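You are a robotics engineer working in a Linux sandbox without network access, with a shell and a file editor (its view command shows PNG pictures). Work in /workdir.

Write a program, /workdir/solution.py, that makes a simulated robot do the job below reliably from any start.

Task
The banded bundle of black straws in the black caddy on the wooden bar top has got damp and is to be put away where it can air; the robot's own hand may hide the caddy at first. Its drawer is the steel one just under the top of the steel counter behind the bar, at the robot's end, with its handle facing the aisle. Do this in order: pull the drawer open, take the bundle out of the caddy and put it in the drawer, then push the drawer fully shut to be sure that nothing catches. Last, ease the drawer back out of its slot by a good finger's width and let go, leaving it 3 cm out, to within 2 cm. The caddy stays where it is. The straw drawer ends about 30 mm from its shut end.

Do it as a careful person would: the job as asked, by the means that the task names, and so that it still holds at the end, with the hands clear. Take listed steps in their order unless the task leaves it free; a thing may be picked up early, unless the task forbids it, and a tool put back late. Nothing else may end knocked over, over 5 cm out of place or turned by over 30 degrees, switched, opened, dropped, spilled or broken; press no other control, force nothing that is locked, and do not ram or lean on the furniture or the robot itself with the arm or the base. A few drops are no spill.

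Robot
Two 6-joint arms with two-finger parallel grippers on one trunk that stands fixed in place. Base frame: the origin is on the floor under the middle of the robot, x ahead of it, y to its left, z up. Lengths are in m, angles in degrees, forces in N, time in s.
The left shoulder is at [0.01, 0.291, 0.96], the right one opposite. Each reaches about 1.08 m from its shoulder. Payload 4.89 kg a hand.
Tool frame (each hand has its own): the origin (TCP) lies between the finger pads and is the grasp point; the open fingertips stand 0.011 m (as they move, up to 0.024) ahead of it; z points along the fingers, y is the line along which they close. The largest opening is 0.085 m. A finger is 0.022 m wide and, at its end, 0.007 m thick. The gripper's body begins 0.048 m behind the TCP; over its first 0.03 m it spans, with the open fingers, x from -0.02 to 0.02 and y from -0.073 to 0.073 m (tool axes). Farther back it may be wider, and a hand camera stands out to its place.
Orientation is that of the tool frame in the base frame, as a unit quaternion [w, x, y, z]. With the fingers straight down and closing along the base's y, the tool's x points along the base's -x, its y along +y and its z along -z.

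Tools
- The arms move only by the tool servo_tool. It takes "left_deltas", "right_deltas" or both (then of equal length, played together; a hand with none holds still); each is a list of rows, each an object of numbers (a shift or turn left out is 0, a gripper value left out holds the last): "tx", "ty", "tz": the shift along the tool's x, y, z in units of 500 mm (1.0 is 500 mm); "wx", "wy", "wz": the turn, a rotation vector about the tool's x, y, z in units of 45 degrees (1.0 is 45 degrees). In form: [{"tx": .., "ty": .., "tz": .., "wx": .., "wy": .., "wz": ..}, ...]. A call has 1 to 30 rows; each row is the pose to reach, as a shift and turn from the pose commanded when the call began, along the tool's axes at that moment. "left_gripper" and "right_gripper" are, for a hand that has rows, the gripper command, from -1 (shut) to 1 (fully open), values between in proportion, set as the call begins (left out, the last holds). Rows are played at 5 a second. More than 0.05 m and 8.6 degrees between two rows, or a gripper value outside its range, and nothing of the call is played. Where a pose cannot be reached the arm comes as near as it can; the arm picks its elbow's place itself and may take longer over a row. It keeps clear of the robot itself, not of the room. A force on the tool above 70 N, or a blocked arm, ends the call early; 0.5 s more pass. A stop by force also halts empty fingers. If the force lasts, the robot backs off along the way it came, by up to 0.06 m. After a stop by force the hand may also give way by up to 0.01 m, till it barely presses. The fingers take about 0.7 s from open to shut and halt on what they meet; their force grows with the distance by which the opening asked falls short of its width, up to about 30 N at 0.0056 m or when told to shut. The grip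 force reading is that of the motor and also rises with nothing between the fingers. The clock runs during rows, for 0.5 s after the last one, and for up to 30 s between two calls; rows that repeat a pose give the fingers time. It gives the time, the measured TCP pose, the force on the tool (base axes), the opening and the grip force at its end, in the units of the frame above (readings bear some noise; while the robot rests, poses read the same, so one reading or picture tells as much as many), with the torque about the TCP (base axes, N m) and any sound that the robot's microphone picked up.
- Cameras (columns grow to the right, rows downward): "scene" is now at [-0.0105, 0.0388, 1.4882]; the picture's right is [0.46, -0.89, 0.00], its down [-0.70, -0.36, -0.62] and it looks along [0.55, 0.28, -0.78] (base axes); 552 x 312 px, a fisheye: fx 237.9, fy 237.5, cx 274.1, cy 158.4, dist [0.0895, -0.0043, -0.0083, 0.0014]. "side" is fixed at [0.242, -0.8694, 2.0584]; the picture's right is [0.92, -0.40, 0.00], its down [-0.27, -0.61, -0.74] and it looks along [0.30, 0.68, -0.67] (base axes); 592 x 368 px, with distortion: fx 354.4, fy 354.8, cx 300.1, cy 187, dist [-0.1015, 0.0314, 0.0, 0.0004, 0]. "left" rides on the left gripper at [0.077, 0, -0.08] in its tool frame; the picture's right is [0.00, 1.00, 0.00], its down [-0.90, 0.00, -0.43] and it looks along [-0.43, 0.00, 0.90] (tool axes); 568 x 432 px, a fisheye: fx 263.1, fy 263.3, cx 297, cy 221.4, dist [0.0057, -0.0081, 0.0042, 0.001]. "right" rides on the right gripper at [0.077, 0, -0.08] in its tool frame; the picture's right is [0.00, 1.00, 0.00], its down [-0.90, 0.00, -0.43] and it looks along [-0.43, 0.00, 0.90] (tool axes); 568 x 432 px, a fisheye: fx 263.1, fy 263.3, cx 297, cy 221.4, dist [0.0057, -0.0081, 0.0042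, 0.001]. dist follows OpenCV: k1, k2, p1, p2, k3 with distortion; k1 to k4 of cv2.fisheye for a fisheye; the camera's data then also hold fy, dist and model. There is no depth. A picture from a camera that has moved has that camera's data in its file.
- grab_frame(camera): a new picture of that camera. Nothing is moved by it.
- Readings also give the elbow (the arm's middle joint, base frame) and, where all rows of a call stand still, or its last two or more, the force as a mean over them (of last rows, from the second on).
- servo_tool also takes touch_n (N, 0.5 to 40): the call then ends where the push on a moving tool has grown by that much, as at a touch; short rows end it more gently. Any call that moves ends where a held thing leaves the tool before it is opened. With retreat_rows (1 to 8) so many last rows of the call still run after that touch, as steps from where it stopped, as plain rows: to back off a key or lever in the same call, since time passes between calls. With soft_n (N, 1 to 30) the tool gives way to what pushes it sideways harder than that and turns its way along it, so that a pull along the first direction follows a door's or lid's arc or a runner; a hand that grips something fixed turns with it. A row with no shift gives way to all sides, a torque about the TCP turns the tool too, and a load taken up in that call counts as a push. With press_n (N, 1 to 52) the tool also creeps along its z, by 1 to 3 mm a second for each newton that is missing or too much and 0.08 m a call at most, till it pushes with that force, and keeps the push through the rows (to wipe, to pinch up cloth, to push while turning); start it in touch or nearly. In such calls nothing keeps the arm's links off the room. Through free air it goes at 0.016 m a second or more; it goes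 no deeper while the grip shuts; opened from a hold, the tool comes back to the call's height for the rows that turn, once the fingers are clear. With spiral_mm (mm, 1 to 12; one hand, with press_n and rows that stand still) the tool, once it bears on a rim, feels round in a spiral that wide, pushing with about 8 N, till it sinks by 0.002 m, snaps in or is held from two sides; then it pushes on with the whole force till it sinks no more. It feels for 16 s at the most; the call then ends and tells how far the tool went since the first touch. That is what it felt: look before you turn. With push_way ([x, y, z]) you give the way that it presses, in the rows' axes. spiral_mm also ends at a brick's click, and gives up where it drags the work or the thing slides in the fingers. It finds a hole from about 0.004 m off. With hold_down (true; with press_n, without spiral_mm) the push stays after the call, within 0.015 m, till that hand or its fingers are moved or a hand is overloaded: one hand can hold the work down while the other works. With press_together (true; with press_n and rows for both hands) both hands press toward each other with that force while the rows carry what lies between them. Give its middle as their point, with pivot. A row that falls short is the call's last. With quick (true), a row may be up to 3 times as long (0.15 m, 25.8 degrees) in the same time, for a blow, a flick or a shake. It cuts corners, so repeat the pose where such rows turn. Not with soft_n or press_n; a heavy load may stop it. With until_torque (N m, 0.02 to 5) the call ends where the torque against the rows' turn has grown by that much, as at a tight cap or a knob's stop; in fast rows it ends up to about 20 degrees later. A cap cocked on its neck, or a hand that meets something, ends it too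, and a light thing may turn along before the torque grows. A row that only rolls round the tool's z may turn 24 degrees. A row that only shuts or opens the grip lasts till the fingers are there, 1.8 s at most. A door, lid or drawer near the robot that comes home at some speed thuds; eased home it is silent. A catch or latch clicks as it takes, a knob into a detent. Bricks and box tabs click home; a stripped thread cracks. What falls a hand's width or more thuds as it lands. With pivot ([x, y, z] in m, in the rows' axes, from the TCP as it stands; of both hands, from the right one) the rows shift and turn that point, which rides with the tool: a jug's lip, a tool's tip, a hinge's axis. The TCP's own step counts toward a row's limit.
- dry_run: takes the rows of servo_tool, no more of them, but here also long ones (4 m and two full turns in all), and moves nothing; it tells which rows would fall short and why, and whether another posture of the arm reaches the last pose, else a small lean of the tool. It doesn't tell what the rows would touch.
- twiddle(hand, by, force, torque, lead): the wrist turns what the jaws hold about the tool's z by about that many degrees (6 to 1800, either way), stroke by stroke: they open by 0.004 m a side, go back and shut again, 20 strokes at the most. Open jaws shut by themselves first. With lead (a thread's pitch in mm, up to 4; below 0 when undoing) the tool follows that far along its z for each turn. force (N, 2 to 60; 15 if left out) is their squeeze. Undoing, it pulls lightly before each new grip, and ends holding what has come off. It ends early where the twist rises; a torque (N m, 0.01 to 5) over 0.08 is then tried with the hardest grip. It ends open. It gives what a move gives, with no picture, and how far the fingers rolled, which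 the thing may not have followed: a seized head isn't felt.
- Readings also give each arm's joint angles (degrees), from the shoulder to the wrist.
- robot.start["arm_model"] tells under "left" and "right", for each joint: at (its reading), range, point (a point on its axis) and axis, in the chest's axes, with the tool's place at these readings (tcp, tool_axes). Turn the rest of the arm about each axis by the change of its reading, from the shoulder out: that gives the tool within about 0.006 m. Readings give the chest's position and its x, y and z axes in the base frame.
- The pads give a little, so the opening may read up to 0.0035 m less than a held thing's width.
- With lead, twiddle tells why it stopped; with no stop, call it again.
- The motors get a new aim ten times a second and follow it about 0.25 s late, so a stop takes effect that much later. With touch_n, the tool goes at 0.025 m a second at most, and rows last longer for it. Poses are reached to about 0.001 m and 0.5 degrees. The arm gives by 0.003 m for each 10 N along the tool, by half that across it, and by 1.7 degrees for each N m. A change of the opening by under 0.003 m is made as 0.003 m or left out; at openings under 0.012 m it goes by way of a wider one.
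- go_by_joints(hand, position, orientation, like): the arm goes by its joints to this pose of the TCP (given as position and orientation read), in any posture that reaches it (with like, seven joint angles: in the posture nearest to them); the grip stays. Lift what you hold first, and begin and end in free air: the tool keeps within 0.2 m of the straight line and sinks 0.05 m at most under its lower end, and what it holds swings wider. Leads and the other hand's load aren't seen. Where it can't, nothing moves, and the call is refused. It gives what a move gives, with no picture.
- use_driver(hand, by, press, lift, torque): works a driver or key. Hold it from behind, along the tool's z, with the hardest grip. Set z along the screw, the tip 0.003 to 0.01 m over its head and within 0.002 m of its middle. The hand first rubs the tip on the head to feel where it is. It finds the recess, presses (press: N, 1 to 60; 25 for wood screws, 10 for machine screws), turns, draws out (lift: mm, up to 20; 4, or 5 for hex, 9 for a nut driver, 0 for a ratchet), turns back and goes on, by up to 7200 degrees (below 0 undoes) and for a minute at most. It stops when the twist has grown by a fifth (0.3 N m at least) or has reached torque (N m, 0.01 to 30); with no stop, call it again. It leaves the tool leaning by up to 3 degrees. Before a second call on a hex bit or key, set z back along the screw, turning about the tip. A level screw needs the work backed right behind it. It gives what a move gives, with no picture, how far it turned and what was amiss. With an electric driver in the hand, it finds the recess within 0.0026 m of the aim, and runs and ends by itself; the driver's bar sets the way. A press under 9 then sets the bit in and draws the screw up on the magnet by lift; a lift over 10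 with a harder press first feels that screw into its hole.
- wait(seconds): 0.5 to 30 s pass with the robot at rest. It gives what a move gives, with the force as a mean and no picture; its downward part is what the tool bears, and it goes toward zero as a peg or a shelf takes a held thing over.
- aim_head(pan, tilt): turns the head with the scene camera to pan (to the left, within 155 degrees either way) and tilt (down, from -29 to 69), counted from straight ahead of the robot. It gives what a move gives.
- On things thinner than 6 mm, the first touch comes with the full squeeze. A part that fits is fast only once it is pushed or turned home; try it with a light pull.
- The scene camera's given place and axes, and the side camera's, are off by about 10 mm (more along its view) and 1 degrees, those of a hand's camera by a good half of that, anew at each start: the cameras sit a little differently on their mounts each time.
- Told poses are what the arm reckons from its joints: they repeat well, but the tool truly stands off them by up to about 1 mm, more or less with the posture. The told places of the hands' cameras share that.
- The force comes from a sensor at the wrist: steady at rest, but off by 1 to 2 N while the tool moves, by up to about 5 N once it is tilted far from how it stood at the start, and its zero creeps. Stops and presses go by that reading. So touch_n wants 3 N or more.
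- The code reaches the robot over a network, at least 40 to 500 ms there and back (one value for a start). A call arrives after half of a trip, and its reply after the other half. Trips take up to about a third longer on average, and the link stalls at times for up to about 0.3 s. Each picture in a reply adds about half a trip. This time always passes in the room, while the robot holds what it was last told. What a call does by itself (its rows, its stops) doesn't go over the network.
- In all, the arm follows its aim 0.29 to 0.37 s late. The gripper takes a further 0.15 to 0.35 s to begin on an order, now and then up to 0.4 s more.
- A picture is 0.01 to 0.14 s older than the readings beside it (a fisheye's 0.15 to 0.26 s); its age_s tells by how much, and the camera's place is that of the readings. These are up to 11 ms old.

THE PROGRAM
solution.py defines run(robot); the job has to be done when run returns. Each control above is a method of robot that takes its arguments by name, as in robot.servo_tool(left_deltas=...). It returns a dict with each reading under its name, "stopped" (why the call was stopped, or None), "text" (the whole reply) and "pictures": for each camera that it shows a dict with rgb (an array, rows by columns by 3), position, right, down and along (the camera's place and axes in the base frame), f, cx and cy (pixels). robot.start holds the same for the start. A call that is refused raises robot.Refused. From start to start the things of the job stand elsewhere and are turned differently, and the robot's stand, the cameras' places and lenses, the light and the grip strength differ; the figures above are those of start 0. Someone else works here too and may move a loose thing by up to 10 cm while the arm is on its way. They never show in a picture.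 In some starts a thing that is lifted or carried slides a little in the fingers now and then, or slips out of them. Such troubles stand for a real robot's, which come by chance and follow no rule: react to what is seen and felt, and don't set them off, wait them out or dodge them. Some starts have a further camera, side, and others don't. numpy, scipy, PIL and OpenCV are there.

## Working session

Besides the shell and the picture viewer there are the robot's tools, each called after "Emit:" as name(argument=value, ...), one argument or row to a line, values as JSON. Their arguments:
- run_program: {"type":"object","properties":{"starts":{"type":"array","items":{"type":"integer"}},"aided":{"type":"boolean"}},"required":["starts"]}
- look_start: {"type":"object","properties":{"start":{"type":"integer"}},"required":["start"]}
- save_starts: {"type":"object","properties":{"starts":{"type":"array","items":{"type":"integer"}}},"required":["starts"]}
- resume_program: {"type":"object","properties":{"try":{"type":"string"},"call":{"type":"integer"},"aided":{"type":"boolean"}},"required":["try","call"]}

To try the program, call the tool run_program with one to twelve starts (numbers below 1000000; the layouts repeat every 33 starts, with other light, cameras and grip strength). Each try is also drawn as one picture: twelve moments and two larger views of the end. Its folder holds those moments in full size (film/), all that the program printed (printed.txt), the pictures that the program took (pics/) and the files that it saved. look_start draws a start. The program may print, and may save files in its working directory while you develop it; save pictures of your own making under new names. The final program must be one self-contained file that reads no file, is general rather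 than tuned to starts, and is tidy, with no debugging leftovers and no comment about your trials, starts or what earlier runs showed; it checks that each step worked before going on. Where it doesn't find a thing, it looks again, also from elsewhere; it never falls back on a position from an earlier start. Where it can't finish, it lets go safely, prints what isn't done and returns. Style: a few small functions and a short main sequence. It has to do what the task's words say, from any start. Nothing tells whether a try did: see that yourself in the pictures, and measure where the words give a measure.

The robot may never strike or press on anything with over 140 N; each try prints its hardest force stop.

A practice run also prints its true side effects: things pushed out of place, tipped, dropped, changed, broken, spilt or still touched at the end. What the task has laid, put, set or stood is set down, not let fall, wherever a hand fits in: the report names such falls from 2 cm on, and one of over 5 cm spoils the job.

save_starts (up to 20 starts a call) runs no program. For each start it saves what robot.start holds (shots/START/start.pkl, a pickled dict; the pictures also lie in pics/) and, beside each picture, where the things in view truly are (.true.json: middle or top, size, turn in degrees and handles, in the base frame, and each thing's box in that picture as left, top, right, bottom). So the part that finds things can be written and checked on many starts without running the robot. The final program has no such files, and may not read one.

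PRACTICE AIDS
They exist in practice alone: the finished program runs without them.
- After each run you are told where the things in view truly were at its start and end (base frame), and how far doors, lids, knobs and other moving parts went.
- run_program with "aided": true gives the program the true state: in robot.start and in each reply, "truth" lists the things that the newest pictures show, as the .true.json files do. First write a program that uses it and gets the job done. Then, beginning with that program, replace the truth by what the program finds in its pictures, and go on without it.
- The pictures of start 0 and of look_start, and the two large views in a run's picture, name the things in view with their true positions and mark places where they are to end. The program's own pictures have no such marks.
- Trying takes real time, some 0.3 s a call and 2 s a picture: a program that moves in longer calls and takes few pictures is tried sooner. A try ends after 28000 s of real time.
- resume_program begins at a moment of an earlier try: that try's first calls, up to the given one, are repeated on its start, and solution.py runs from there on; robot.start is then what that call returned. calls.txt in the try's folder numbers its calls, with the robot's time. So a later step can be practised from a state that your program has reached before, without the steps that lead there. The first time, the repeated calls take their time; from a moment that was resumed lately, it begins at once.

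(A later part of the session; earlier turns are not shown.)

View /tmp/m_side.png

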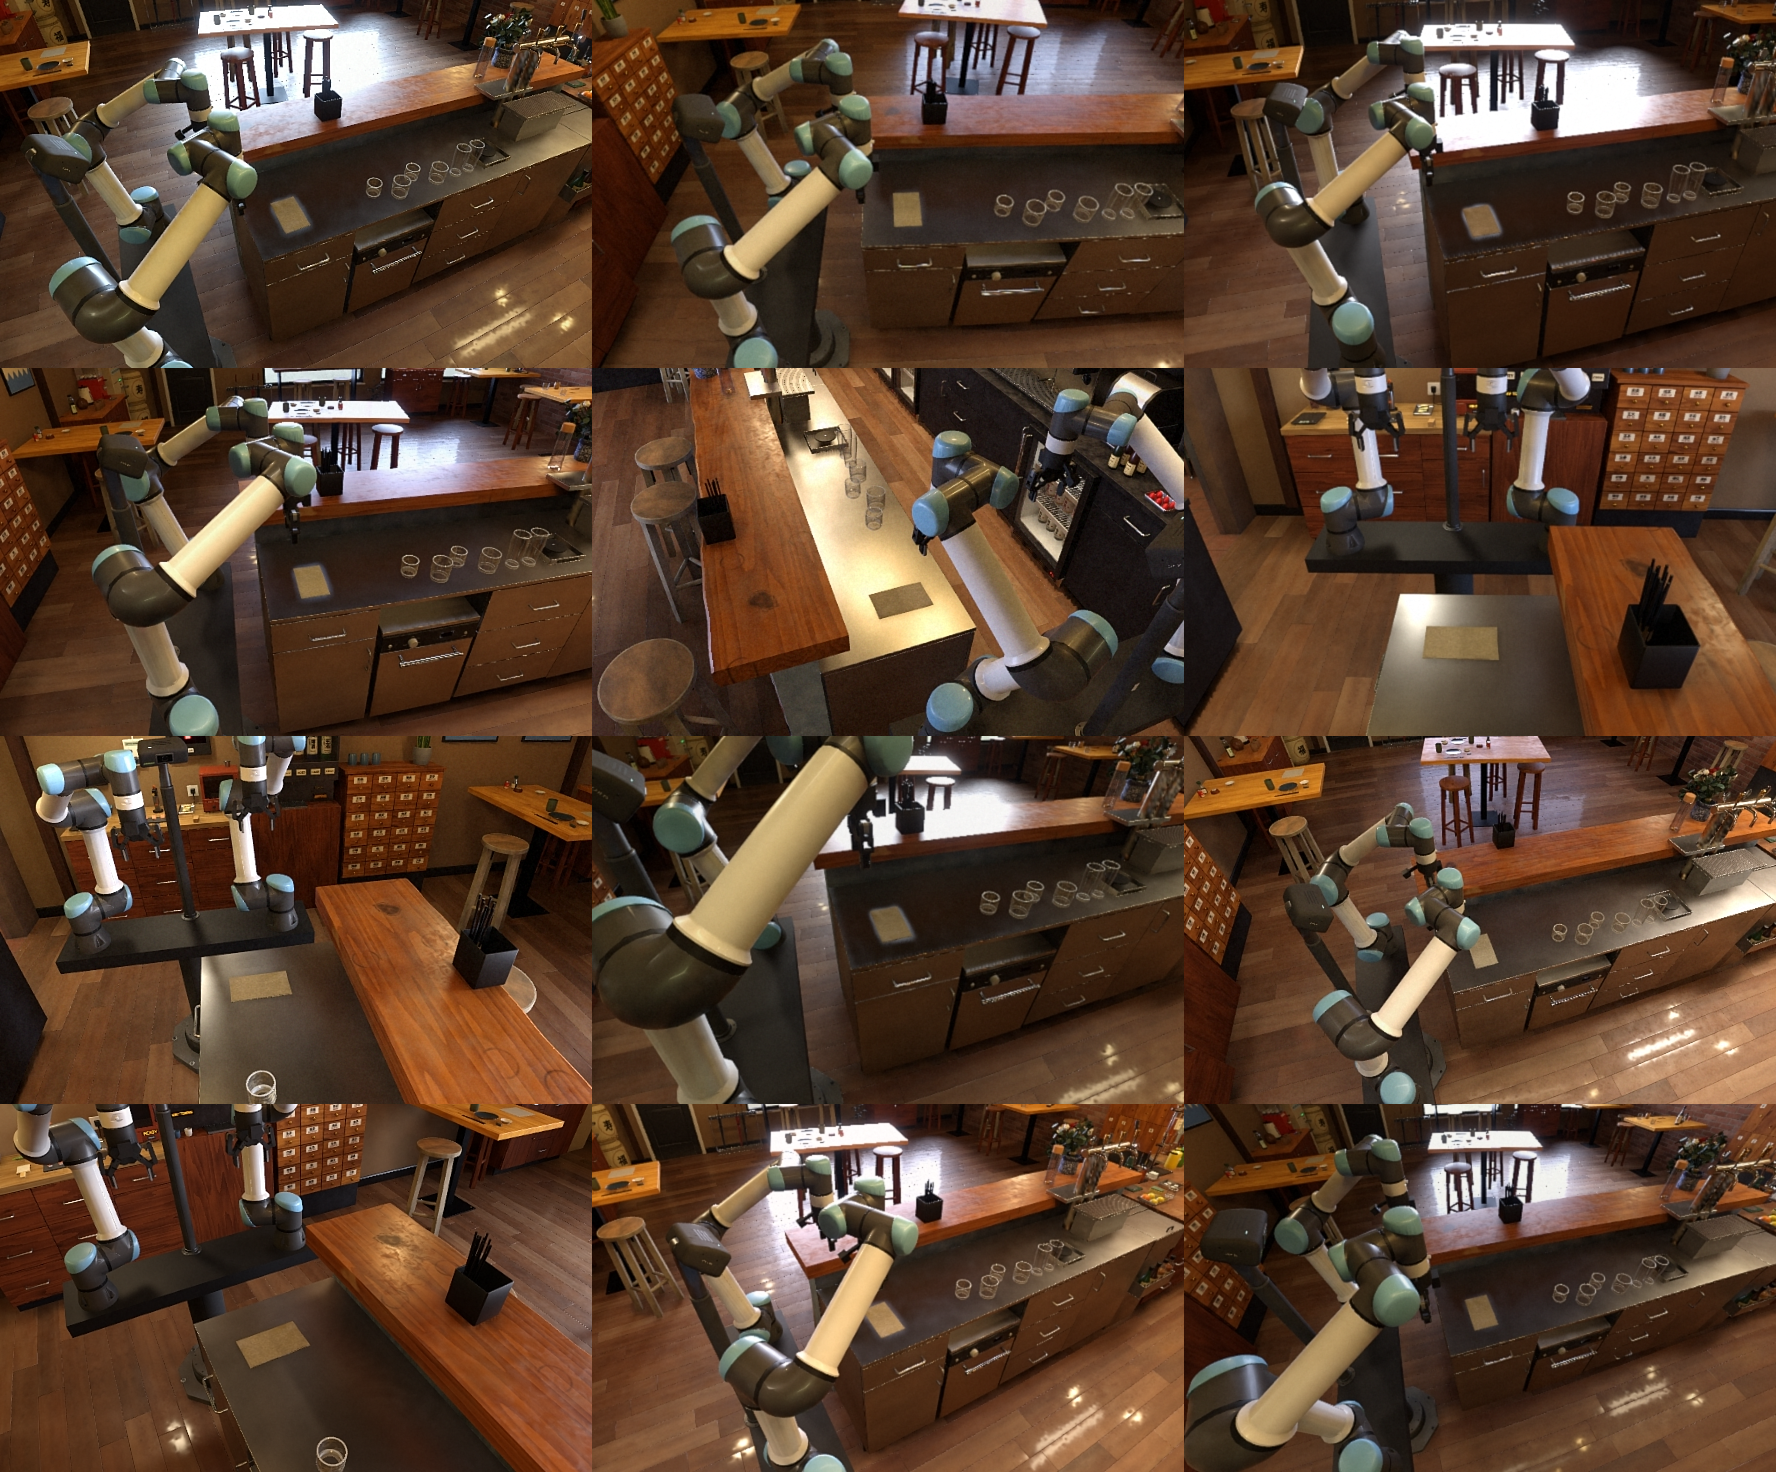

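View /tmp/m_right.png

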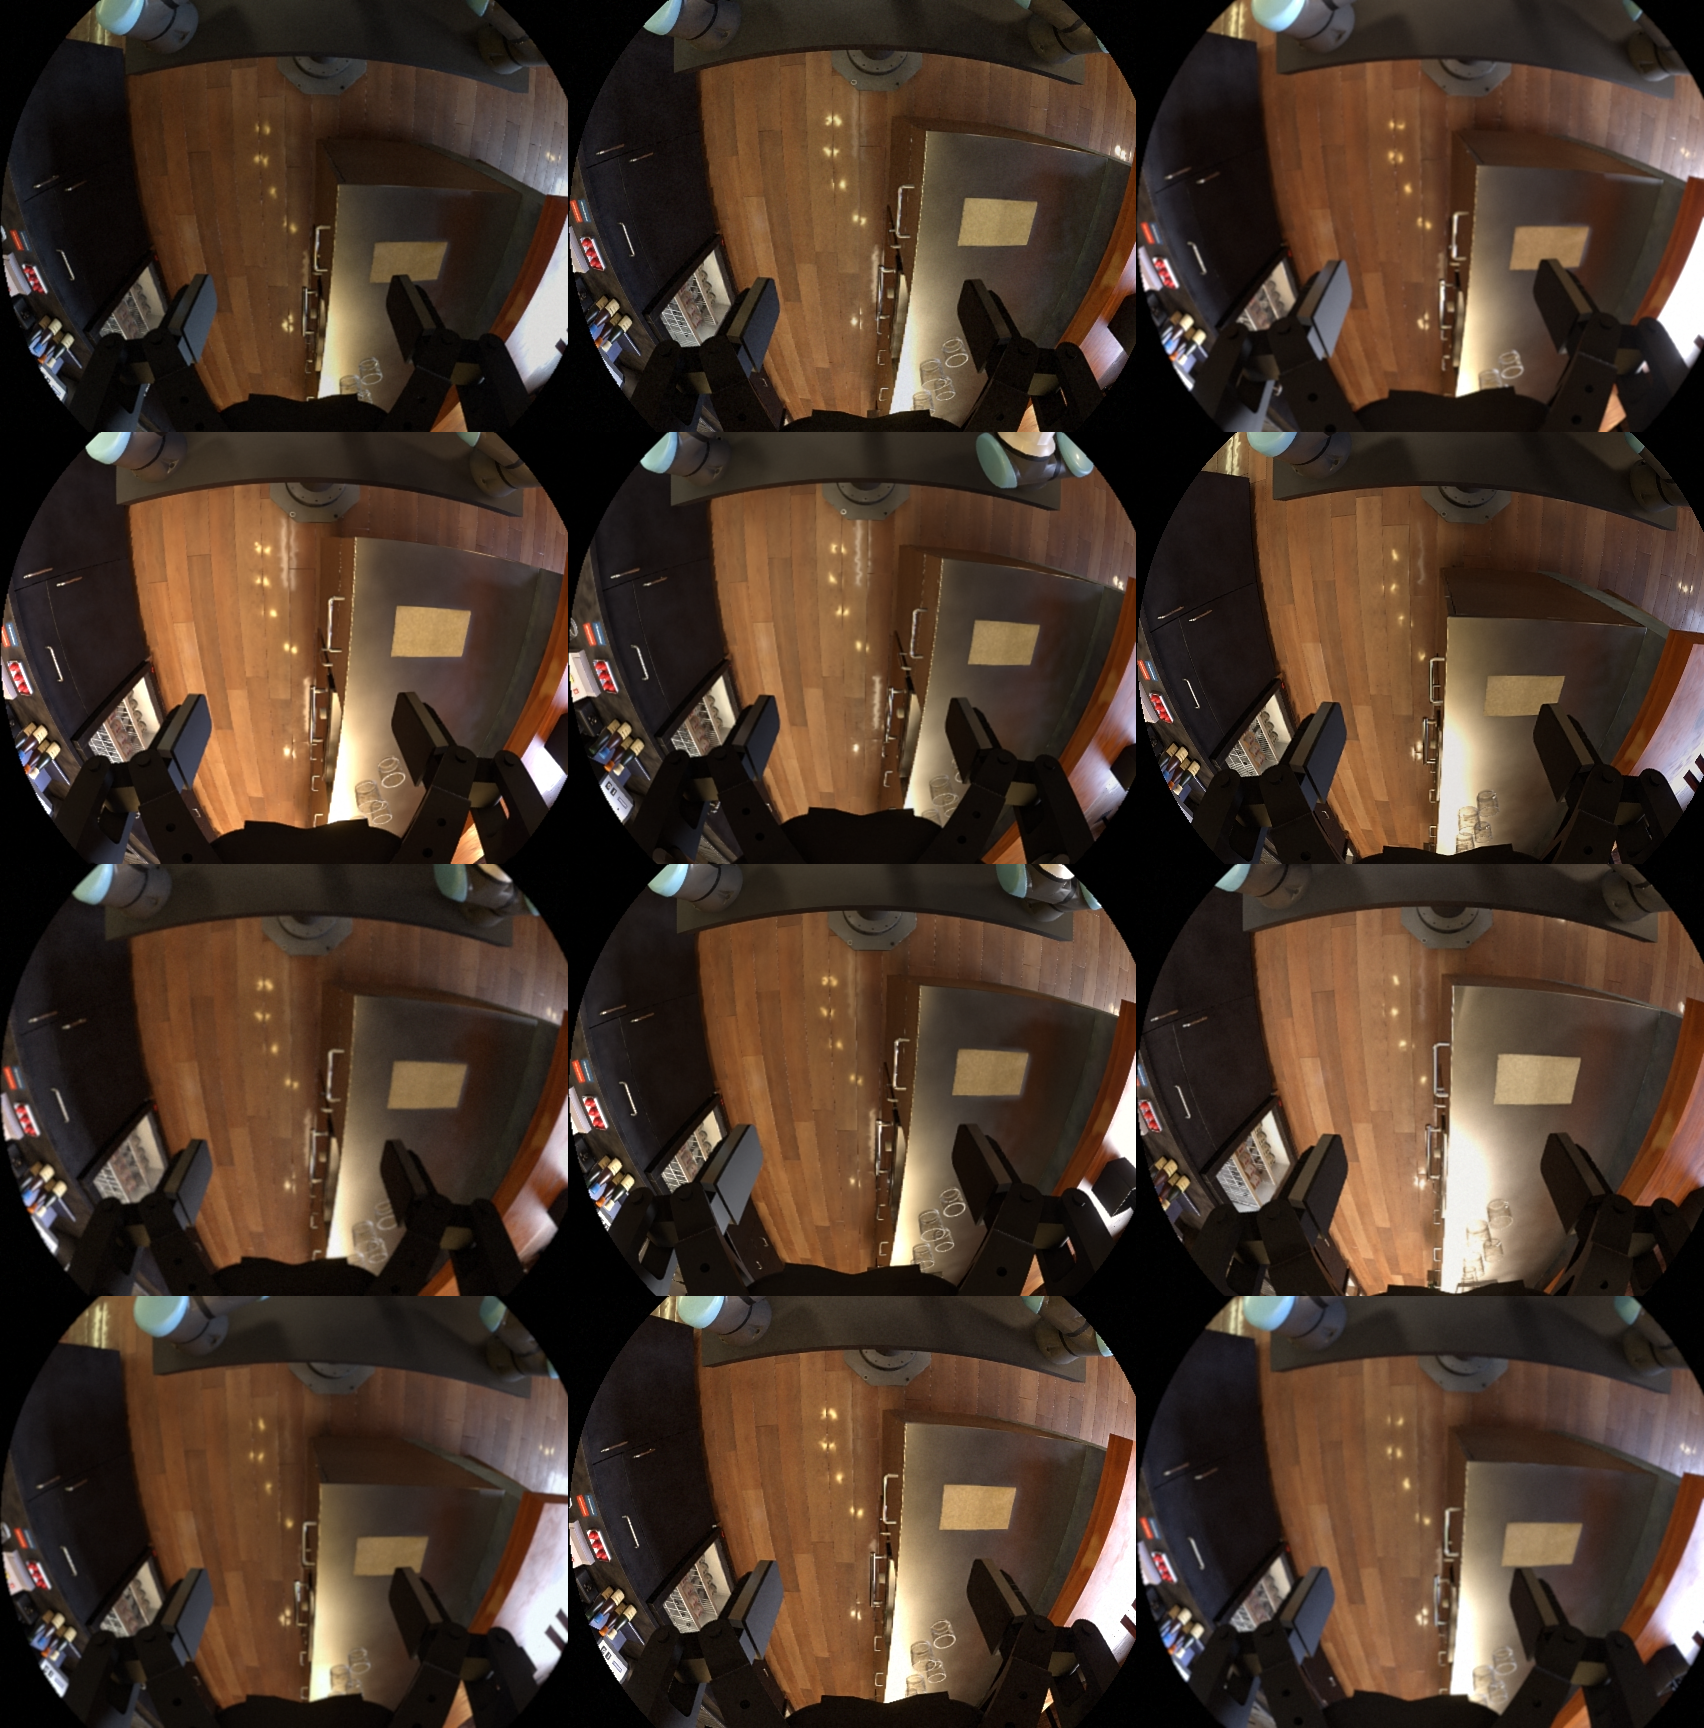

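View /tmp/m_scene.png

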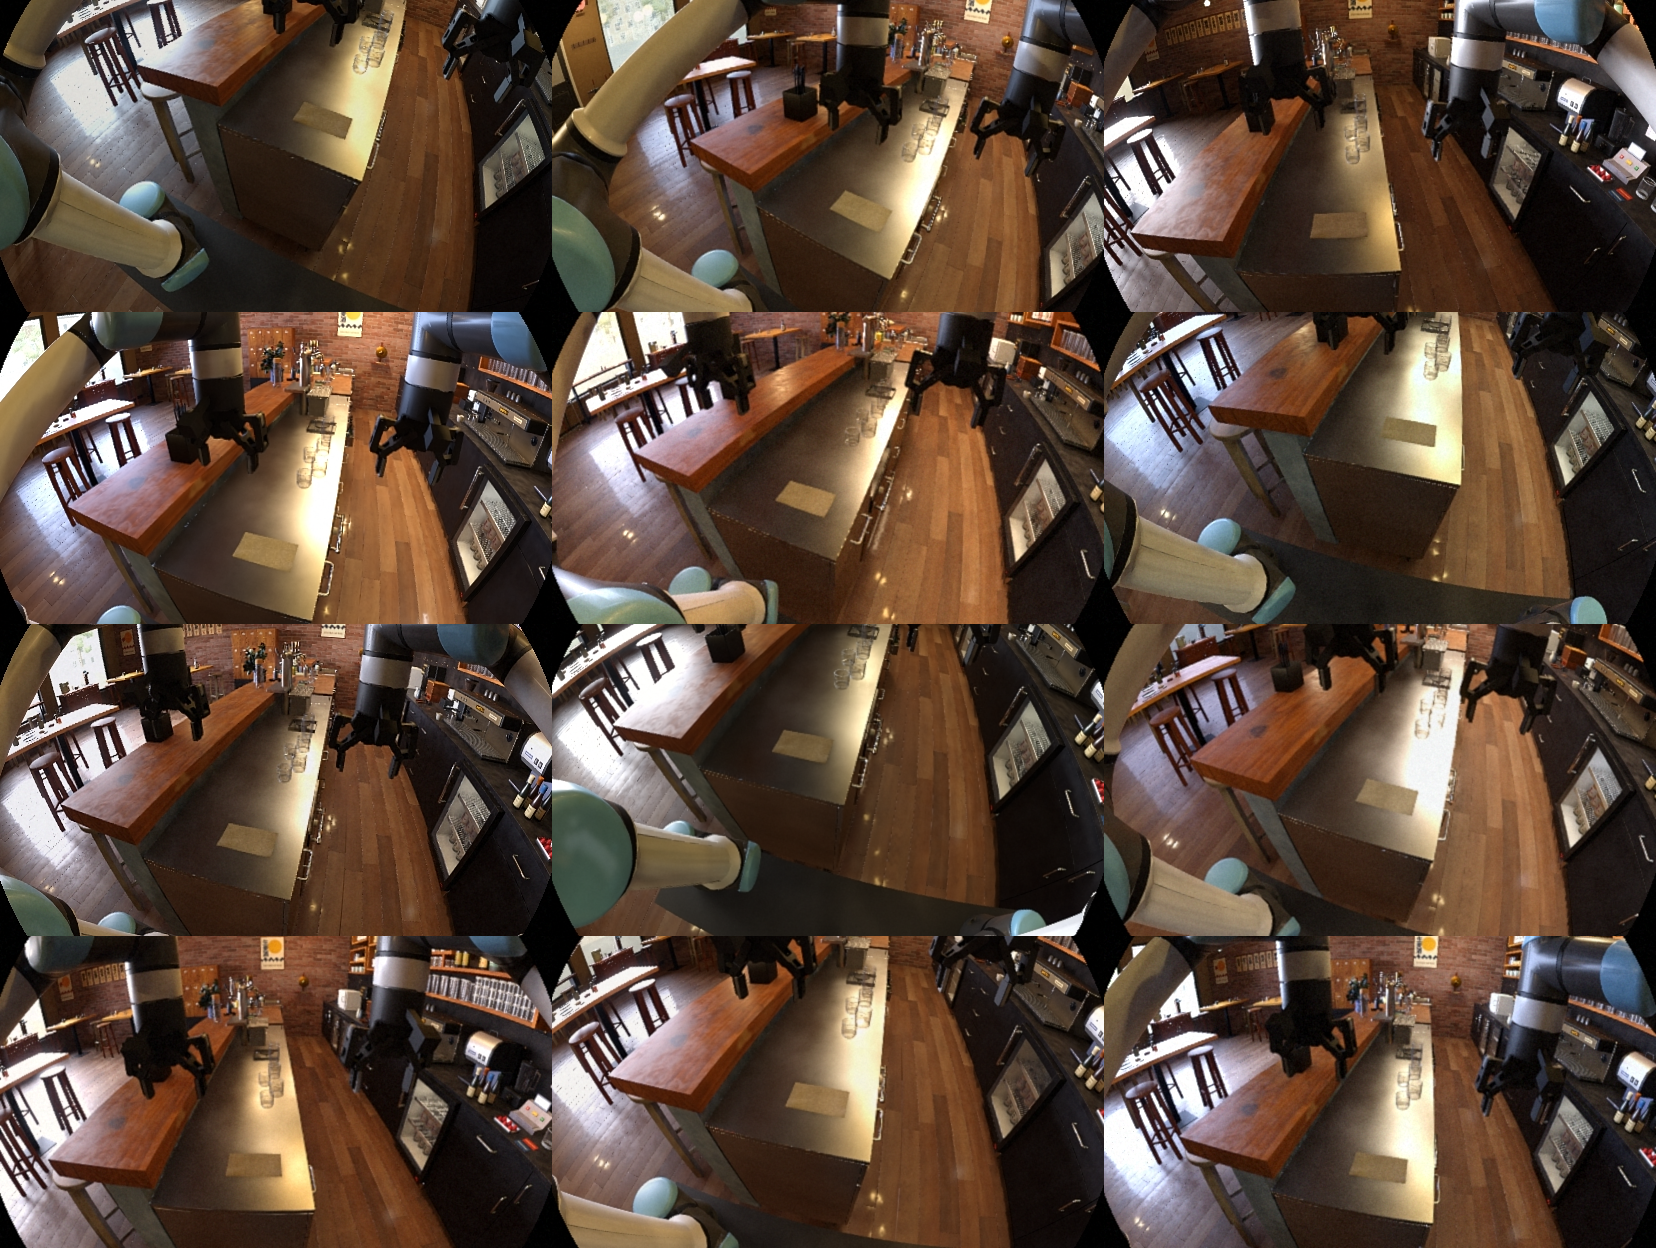

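```bash
mkdir -p /workdir/dev; cd /workdir/dev; cat > lib0.py <<'EOF'
import numpy as np, cv2, pickle
from scipy.spatial.transform import Rotation as Rot

X, Y, Z = np.eye(3)

def unit(v):
    v = np.asarray(v, float)
    return v / np.linalg.norm(v)

def frame(z, y):
    z = unit(z); y = unit(np.asarray(y, float) - z * (z @ y))
    return np.column_stack([np.cross(y, z), y, z])

class Rig:
    def __init__(self, robot):
        self.robot = robot; self.now = robot.start; self.n = 0
    def pose(self, hand):
        w, x, y, z = self.now[hand + "_orientation"]
        return np.array(self.now[hand + "_position"], float), Rot.from_quat([x, y, z, w]).as_matrix()
    def rows(self, hand, way, step=0.04, turn=7.0):
        p0, R0 = self.pose(hand); out = []; pa, Ra = p0, R0
        for pb, Rb in way:
            Rb = Ra if Rb is None else Rb
            w = Rot.from_matrix(Ra.T @ Rb).as_rotvec()
            n = int(max(1, np.ceil(np.linalg.norm(pb - pa) / step), np.ceil(np.degrees(np.linalg.norm(w)) / turn)))
            for s in np.arange(1, n + 1) / n:
                out.append((pa + s * (pb - pa), Ra @ Rot.from_rotvec(s * w).as_matrix()))
            pa, Ra = pb, Rb
        return out
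    def deltas(self, hand, poses):
        p0, R0 = self.pose(hand); rows = []
        for p, R in poses:
            t = R0.T @ (p - p0) / 0.5; w = Rot.from_matrix(R0.T @ R).as_rotvec(degrees=True) / 45
            rows.append(dict(zip(("tx", "ty", "tz", "wx", "wy", "wz"), map(float, [*t, *w]))))
        return rows
    def move(self, hand, *way, step=0.04, turn=7.0, opening=None, **kw):
        poses = self.rows(hand, [(np.asarray(p, float), R) for p, R in way], step, turn)
        if opening is not None: kw[hand + "_gripper"] = float(np.clip(opening / 0.085 * 2 - 1, -1, 1))
        for i in range(0, len(poses), 30):
            self.now = self.robot.servo_tool(**{hand + "_deltas": self.deltas(hand, poses[i:i + 30])}, **kw)
            if self.now["stopped"]: break
        return self.now["stopped"]
    def look(self, cam, tag=""):
        r = self.robot.grab_frame(camera=cam)
        pic = r["pictures"][cam]
        pickle.dump(dict(pic=pic, truth=r.get("truth"), now={k: v for k, v in self.now.items() if k not in ("pictures", "arm_model")}), open(f"v{self.n:02d}_{cam}{tag}.pkl", "wb")); self.n += 1
        return pic
    def show(self, hand, msg=""):
        n = self.now
        print(msg, hand, "t", n["clock"], "p", n[hand + "_position"], "F", n[hand + "_force"], "T", n[hand + "_ft_torque"], "op", n[hand + "_opening"], "gf", n[hand + "_gripper_force"], "q", n[hand + "_joint angles"], "stop", n["stopped"])

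def truth(r, name):
    return [t for t in r["truth"] if t["name"] == name][0]
def tilted(az, tilt):
    a, t = np.radians(az), np.radians(tilt)
    return frame([np.cos(a) * np.sin(t), np.sin(a) * np.sin(t), -np.cos(t)], [-np.sin(a), np.cos(a), 0])
def handle_frame(dip):
    d = np.radians(dip)
    return frame([0, np.cos(d), -np.sin(d)], [0, np.sin(d), np.cos(d)])
EOF
cat > e1.py <<'EOF'
def run(robot):
    g = Rig(robot)
    print(robot.start["truth"])
    h = np.array(truth(robot.start, "straw drawer")["handles"][0]); b = np.array(truth(robot.start, "banded straw bundle")["centre"])
    R = handle_frame(45)
    g.move("right", ([0.55, -0.4, 1.1], R)); g.show("right"); print(g.now["text"]); print(g.now.keys(), list(g.now["pictures"]))
    g.look("right")
    R = handle_frame(30)
    g.move("right", (h - 0.2 * R[:, 2], R)); g.show("right"); g.look("right")
    g.move("right", (h - 0.08 * R[:, 2], R)); g.show("right"); g.look("right")
    g.move("right", (h - 0.03 * R[:, 2], R), opening=0.04); g.show("right"); g.look("right")
    az = np.degrees(np.arctan2(b[1] - 0.42, b[0] - 0.06))
    R = tilted(az, 40)
    g.move("left", ([0.5, 0.45, 1.4], R)); g.show("left"); g.look("left")
    R = tilted(az, 65)
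    t = b + [0, 0, 0.05]
    g.move("left", (t - 0.2 * R[:, 2], R)); g.show("left"); g.look("left")
    g.move("left", (t - 0.08 * R[:, 2], R)); g.show("left"); g.look("left")
    robot.aim_head(pan=10, tilt=35); g.look("scene"); g.look("side")
EOF
cat lib0.py e1.py > ../solution.py
```

```text
(no output)
```

Emit:
run_program(
  starts=[0],
  aided=true,
)

```text
start 0: the program ran to its end; ended at 22 s after 17 calls; force stops 0; side effects: none; picture: runs/002_start0/film.png
truly, at the start (base frame, m): straw drawer middle [0.67, 0.133, 0.755], slid to 0.0 (shut 0.0, open 0.36); banded straw bundle middle [1.0, 0.529, 1.209], turned -179.0 degrees
truly, at the end (base frame, m): straw drawer middle [0.67, 0.133, 0.755], slid to 0.0 (shut 0.0, open 0.36); banded straw bundle middle [1.0, 0.529, 1.209], turned -179.0 degrees; straw caddy middle [1.024, 0.55, 1.157], turned -180.0 degrees; bar towel middle [0.654, 0.17, 0.881], its own corners [[0.711, 0.271, 0.881], [0.708, 0.271, 0.883], [0.707, 0.071, 0.883], [0.709, 0.071, 0.881]], 55% lying open; cleaning cupboard door middle [0.671, -0.02, 0.395], turned to 0.0 degrees (shut 0.0, open 100.0); glasswasher program dial middle [1.05, -0.052, 0.647], turned to 0.0 degrees (shut 0.0, open 240.0)
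truly, parts that move: straw drawer slides from 0 (shut) to 360 (open) mm: 0 at the start, 0 to 0 on the way, 0 at the end; glasswasher program dial turns from 0 (shut) to 240 (open) degrees: 0 at the start, 0 to 0 on the way, 0 at the end; cleaning cupboard door turns from 0 (shut) to 100 (open) degrees: 0 at the start, 0 to 0 on the way, 0 at the end; glasswasher power button slides from 0 (shut) to 2 (open) mm: -0 at the start, -0 to -0 on the way, -0 at the end
ded straw bundle', 'centre': [1.0, 0.529, 1.209], 'size': [0.041, 0.041, 0.21], 'yaw': -179.0, 'tilt': 0, 'foot_top_z': [1.104, 1.314]}]
 right t 3.0 p [0.5494, -0.4001, 1.0999] F [-1.0, -0.4, 0.8] T [-0.14, -0.14, -0.15] op 0.0851 gf 0.0 q [-32.3, 2.8, 0.0, 96.9, 71.4, 53.5, -41.8] stop None
clock: 3.0
left_position: [0.3516, 0.1641, 1.3203]
left_orientation: [0.001, 0.0, 1.0, 0.0]
left_force: [0.3, 0.0, -0.9]
left_ft_torque: [0.01, 0.04, 0.0]
left_opening: 0.0851
left_gripper_force: 0.0
left_joint angles: [21.1, -11.1, 0.0, 72.9, 61.9, 90.0, 21.1]
left_elbow: [-0.019, 0.443, 1.377]
right_position: [0.5494, -0.4001, 1.0999]
right_orientation: [-0.002, 0.0, 0.924, 0.382]
right_force: [-1.0, -0.4, 0.8]
right_ft_torque: [-0.14, -0.14, -0.15]
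right_opening: 0.0851
right_gripper_force: 0.0
right_joint angles: [-32.3, 2.8, 0.0, 96.9, 71.4, 53.5, -41.8]
right_elbow: [0.0811, -0.4249, 1.3841]
right joints allow a turn about the tool's z of: [210.0, -130.0]
chest position: [-0.0001, -0.0, 0.9598]
chest axes: [[1.0, 0.0, 0.0], [0.0, 1.0, 0.0001], [0.0, -0.0001, 1.0]]
head pan, tilt: [27.2, 51.6]
dict_keys(['stopped', 'text', 'clock', 'left_position', 'left_orientation', 'left_force', 'left_ft_torque', 'left_opening', 'left_gripper_force', 'left_joint angles', 'left_elbow', 'right_position', 'right_orientation', 'right_force', 'right_ft_torque', 'right_opening', 'right_gripper_force', 'right_joint angles', 'right_elbow', "right joints allow a turn about the tool's z of", 'chest position', 'chest axes', 'head pan, tilt', 'truth', 'pictures']) []
 right t 5.9 p [0.6709, -0.236, 0.8765] F [-1.3, 0.1, 0.1] T [-0.13, -0.15, -0.22] op 0.0851 gf 0.0 q [-15.0, 32.7, 0.0, 102.7, 111.4, 33.3, -28.1] stop None
 right t 8.1 p [0.6704, -0.1322, 0.8165] F [-1.3, -0.5, 0.3] T [-0.11, -0.14, -0.22] op 0.0851 gf 0.0 q [-5.3, 41.6, 0.0, 104.5, 137.3, 30.4, -10.6] stop None
 right t 10.6 p [0.6699, -0.089, 0.7914] F [-1.7, -0.5, 0.2] T [-0.1, -0.17, -0.28] op 0.04 gf 0.0 q [-1.2, 46.4, 0.0, 102.8, 146.6, 29.7, -2.8] stop None
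 left t 13.9 p [0.5004, 0.4497, 1.3992] F [2.2, -2.4, -1.8] T [0.29, 0.05, 0.21] op 0.0851 gf 0.0 q [-30.3, -24.4, 0.0, 87.5, 100.5, 75.1, -18.6] stop None
 left t 17.2 p [0.8201, 0.5079, 1.3439] F [-0.6, -4.6, -3.8] T [0.34, -0.56, 0.5] op 0.0851 gf 0.0 q [-20.8, 12.8, 0.0, 79.8, 156.9, 77.3, -5.8] stop None
 left t 19.3 p [0.9275, 0.5202, 1.2926] F [-0.7, -3.6, -3.0] T [0.27, -0.46, 0.39] op 0.0851 gf 0.1 q [-18.5, 29.0, 0.0, 65.1, 158.6, 79.0, -5.1] stop None
```

```bash
cd /workdir; ls -R runs/002_start0 | head -60; cat runs/002_start0/calls.txt | cut -c1-200; cat > dev/mont.py <<'EOF'
import sys
from PIL import Image, ImageDraw
def mont(files, out, cols=3, scale=1.0, labels=None):
    ims=[Image.open(f).convert('RGB') if isinstance(f,str) else Image.fromarray(f) for f in files]
    ims=[i.resize((int(i.width*scale),int(i.height*scale)),Image.LANCZOS) if scale!=1 else i for i in ims]
    w=max(i.width for i in ims);h=max(i.height for i in ims)
    M=Image.new('RGB',(w*cols,h*((len(ims)+cols-1)//cols)))
    for k,i in enumerate(ims):
        M.paste(i,(k%cols*w,k//cols*h))
        if labels: ImageDraw.Draw(M).text((k%cols*w+3,k//cols*h+3),str(labels[k]),fill=(255,255,0))
    M.save(out)
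if __name__=='__main__':
    mont(sys.argv[4:],sys.argv[1],int(sys.argv[2]),float(sys.argv[3]))
EOF
python3 dev/mont.py /tmp/a.png 3 1 $(ls runs/002_start0/pics/*.png | grep -v 000_)
```

```text
runs/002_start0:
calls.txt
film
film.png
pics
printed.txt
solution.py
v00_right.pkl
v01_right.pkl
v02_right.pkl
v03_right.pkl
v04_left.pkl
v05_left.pkl
v06_left.pkl
v07_scene.pkl
v08_side.pkl

runs/002_start0/film:
00_0s.png
01_0s.png
02_6s.png
03_6s.png
04_14s.png
05_14s.png
06_19s.png
07_19s.png
08_21s.png
09_21s.png
10_22s.png
11_22s.png

runs/002_start0/pics:
000_left.json
000_left.png
000_right.json
000_right.png
000_scene.json
000_scene.png
000_side.json
000_side.png
002_right.json
002_right.png
005_right.json
005_right.png
007_right.json
007_right.png
009_right.json
009_right.png
012_left.json
012_left.png
014_left.json
014_left.png
017_left.json
017_left.png
019_scene.json
019_scene.png
020_side.json
020_side.png
1 3.0 s servo_tool
2 3.3 s grab_frame
3 5.9 s servo_tool
4 6.2 s grab_frame
5 8.1 s servo_tool
6 8.4 s grab_frame
7 10.6 s servo_tool
8 10.8 s grab_frame
9 13.9 s servo_tool
10 14.2 s grab_frame
11 17.2 s servo_tool
12 17.5 s grab_frame
13 19.3 s servo_tool
14 19.6 s grab_frame
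15 21.2 s aim_head
16 21.4 s grab_frame
17 21.8 s grab_frame
```

View /tmp/a.png

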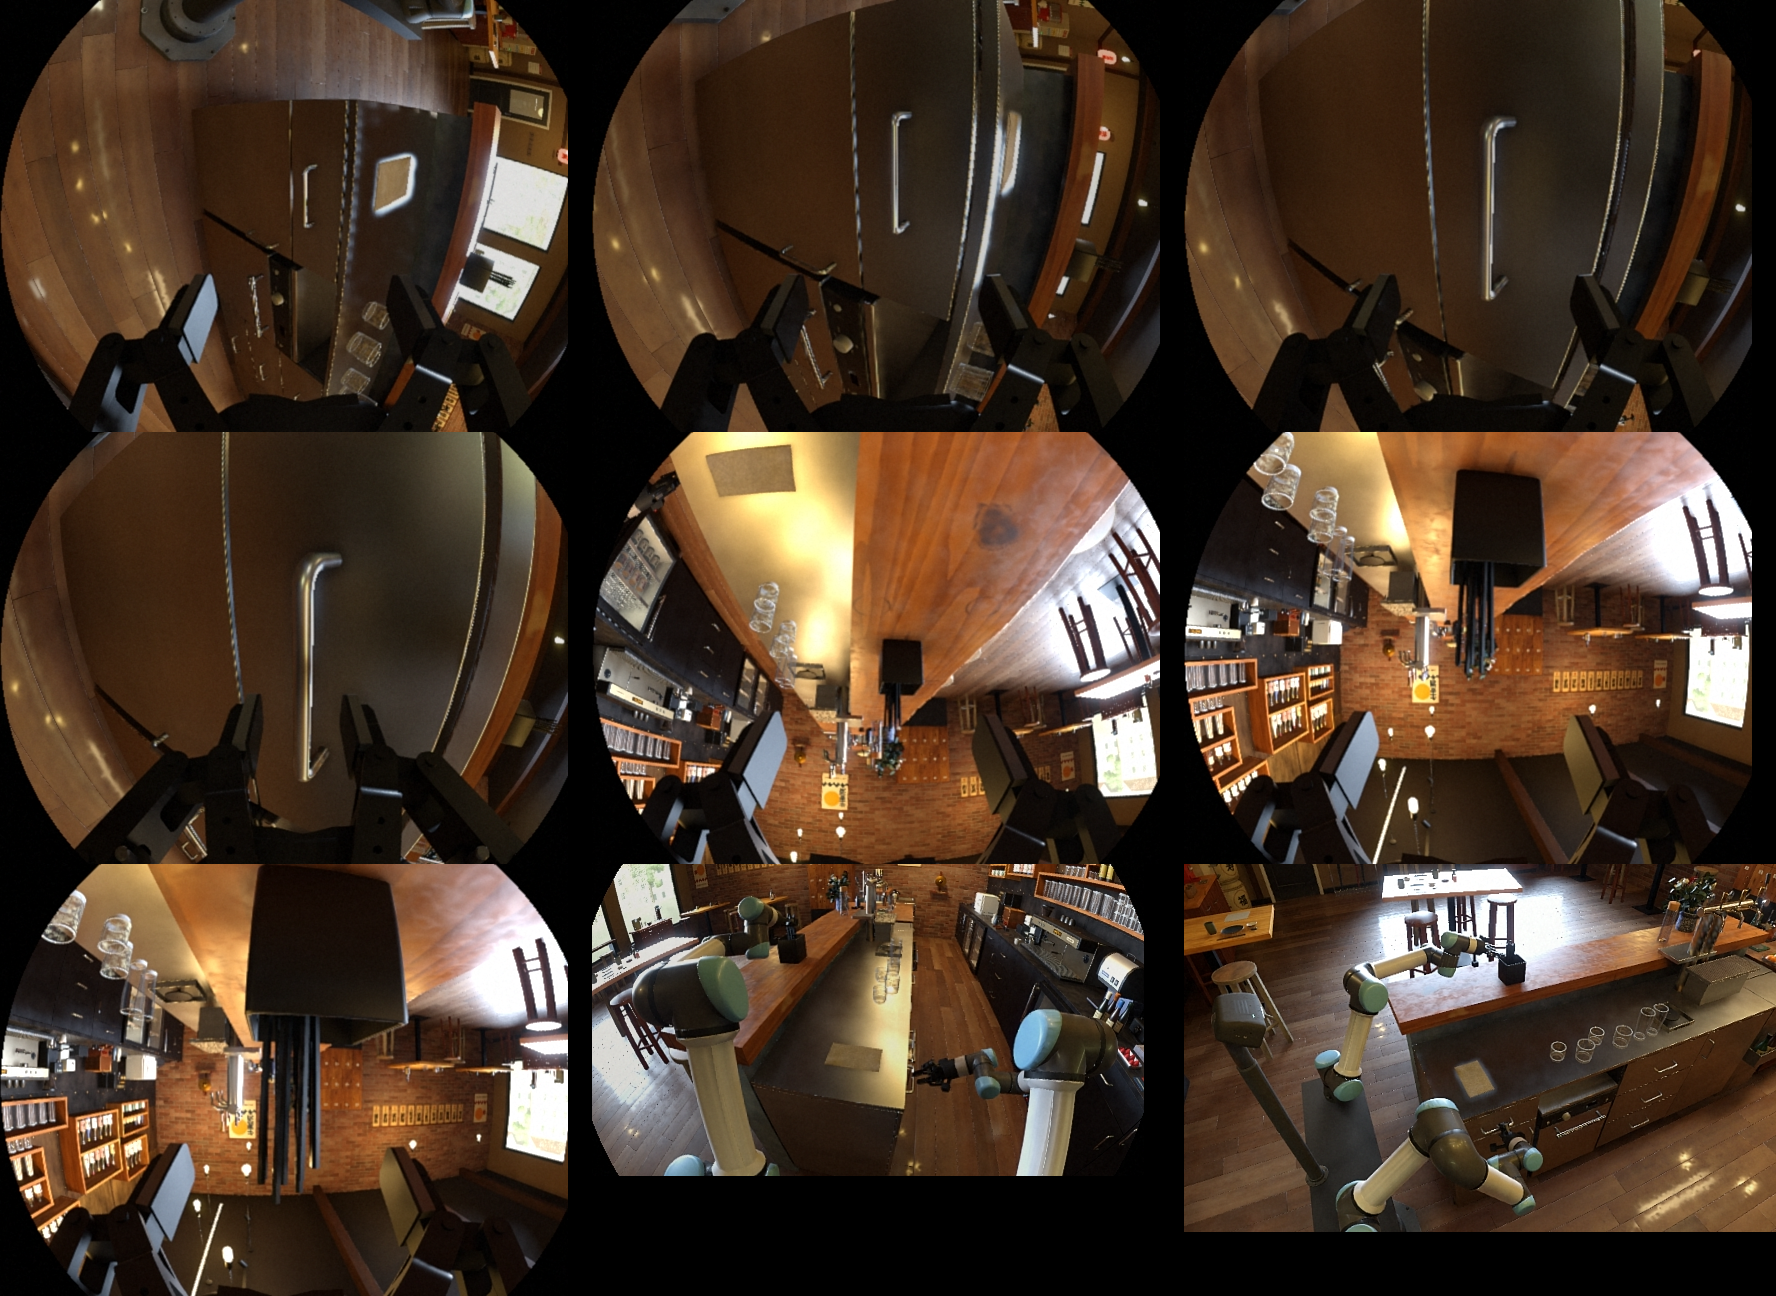

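```bash
cd /workdir/dev; cat > cam.py <<'EOF'
import numpy as np, cv2, pickle
def project(pic, P):
    d = np.asarray(P, float) - pic["position"]
    x, y, z = d @ pic["right"], d @ pic["down"], d @ pic["along"]
    r = np.hypot(x, y) + 1e-9; th = np.arctan2(r, z); k = pic["dist"]; t2 = th * th
    s = th * (1 + t2 * (k[0] + t2 * (k[1] + t2 * (k[2] + t2 * k[3])))) / r
    return np.stack([pic["cx"] + pic["f"] * s * x, pic["cy"] + pic["fy"] * s * y], -1)
def ray(pic, uv):
    uv = np.asarray(uv, float)
    x, y = (uv[..., 0] - pic["cx"]) / pic["f"], (uv[..., 1] - pic["cy"]) / pic["fy"]
    rd = np.hypot(x, y) + 1e-9; th = rd.copy(); k = pic["dist"]
    for _ in range(10):
        t2 = th * th; th = rd / (1 + t2 * (k[0] + t2 * (k[1] + t2 * (k[2] + t2 * k[3]))))
    s = np.sin(th) / rd
    return (s * x)[..., None] * pic["right"] + (s * y)[..., None] * pic["down"] + np.cos(th)[..., None] * pic["along"]
def sample(pic, P, img=None):
    uv = project(pic, P).astype(np.float32)
    return cv2.remap(pic["rgb"] if img is None else img, uv[..., 0], uv[..., 1], cv2.INTER_LINEAR)
def plane(o, a, b, na, nb, res):
    i, j = np.meshgrid(np.arange(na), np.arange(nb))
    return np.asarray(o) + res * (i[..., None] * np.asarray(a) + j[..., None] * np.asarray(b))
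def load(f): return pickle.load(open(f, "rb"))
def gam(im, g=0.55): return (255 * (im / 255.) ** g).astype(np.uint8)
EOF
python3 - <<'EOF'
from cam import *; from mont import mont
D='../runs/002_start0/'
ims=[]
for f in ['v00_right','v01_right','v02_right','v03_right']:
    p=load(D+f+'.pkl')['pic']
    im=gam(sample(p,plane([0.47,-0.063,0.90],[1,0,0],[0,0,-1],500,300,0.0008)))
    im=cv2.drawMarker(im,(250,155),(255,0,0),cv2.MARKER_CROSS,10); ims.append(im)
for f in ['v05_left','v06_left']:
    p=load(D+f+'.pkl')['pic']
    im=gam(sample(p,plane([1.0,0.529+0.2,1.34],[0,-1,0],[0,0,-1],500,300,0.0008)))
    im=cv2.drawMarker(im,(250,int((1.34-1.314)/0.0008)),(255,0,0),cv2.MARKER_CROSS,10); ims.append(im)
mont(ims,'/tmp/a.png',2,1.5)
EOF
```

```text
(no output)
```

View /tmp/a.png

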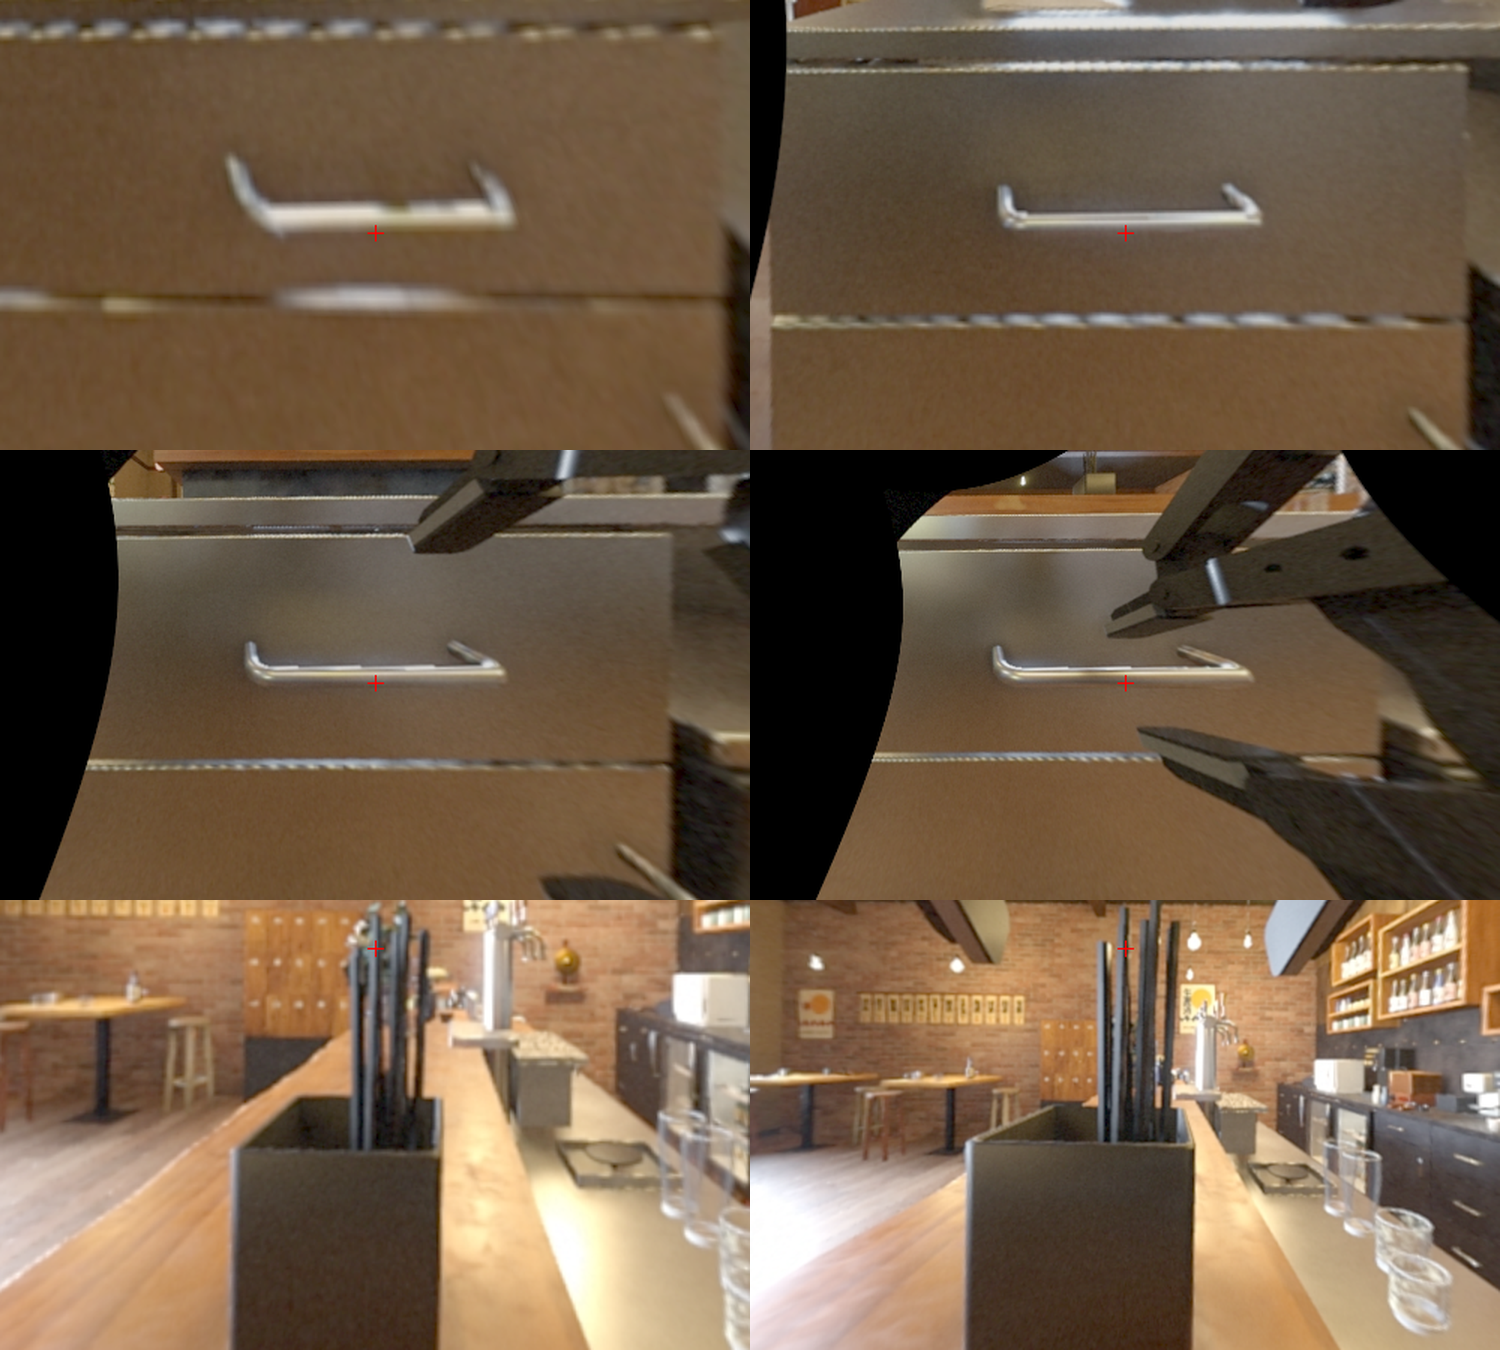

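```bash
cd /workdir/dev; cat > e2.py <<'EOF'
def run(robot):
    g = Rig(robot)
    h = np.array(truth(robot.start, "straw drawer")["handles"][0]); b = np.array(truth(robot.start, "banded straw bundle")["centre"])
    g.move("right", ([0.55, -0.4, 1.1], handle_frame(45)))
    R = handle_frame(22)
    g.move("right", (h - 0.2 * R[:, 2], R), (h - 0.04 * R[:, 2], R), opening=0.04); g.show("right")
    g.move("right", (h + 0.02 * R[:, 2], R), touch_n=5); g.show("right", "touch"); print(g.now["text"][:300]); g.look("right")
    p = g.pose("right")[0]
    g.move("right", (p - 0.005 * Y, R)); g.show("right")
    p = g.pose("right")[0]
    g.move("right", *[(p, R)] * 6, opening=0, soft_n=3); g.show("right", "closed"); g.look("right")
    for i in range(8):
        p, R = g.pose("right")
        g.move("right", (p - (0.01 if i < 2 else 0.05) * Y, R), step=0.015); g.show("right", "pull")
    print(g.now["text"])
    g.look("right")
    g.now = robot.aim_head(pan=-20, tilt=50); g.look("scene"); g.look("side")
    g.move("left", ([h[0] - 0.05, h[1] - 0.05, 1.1], tilted(-20, 10))); g.show("left"); g.look("left")
EOF
cat lib0.py e2.py > ../solution.py
```

```text
(no output)
```

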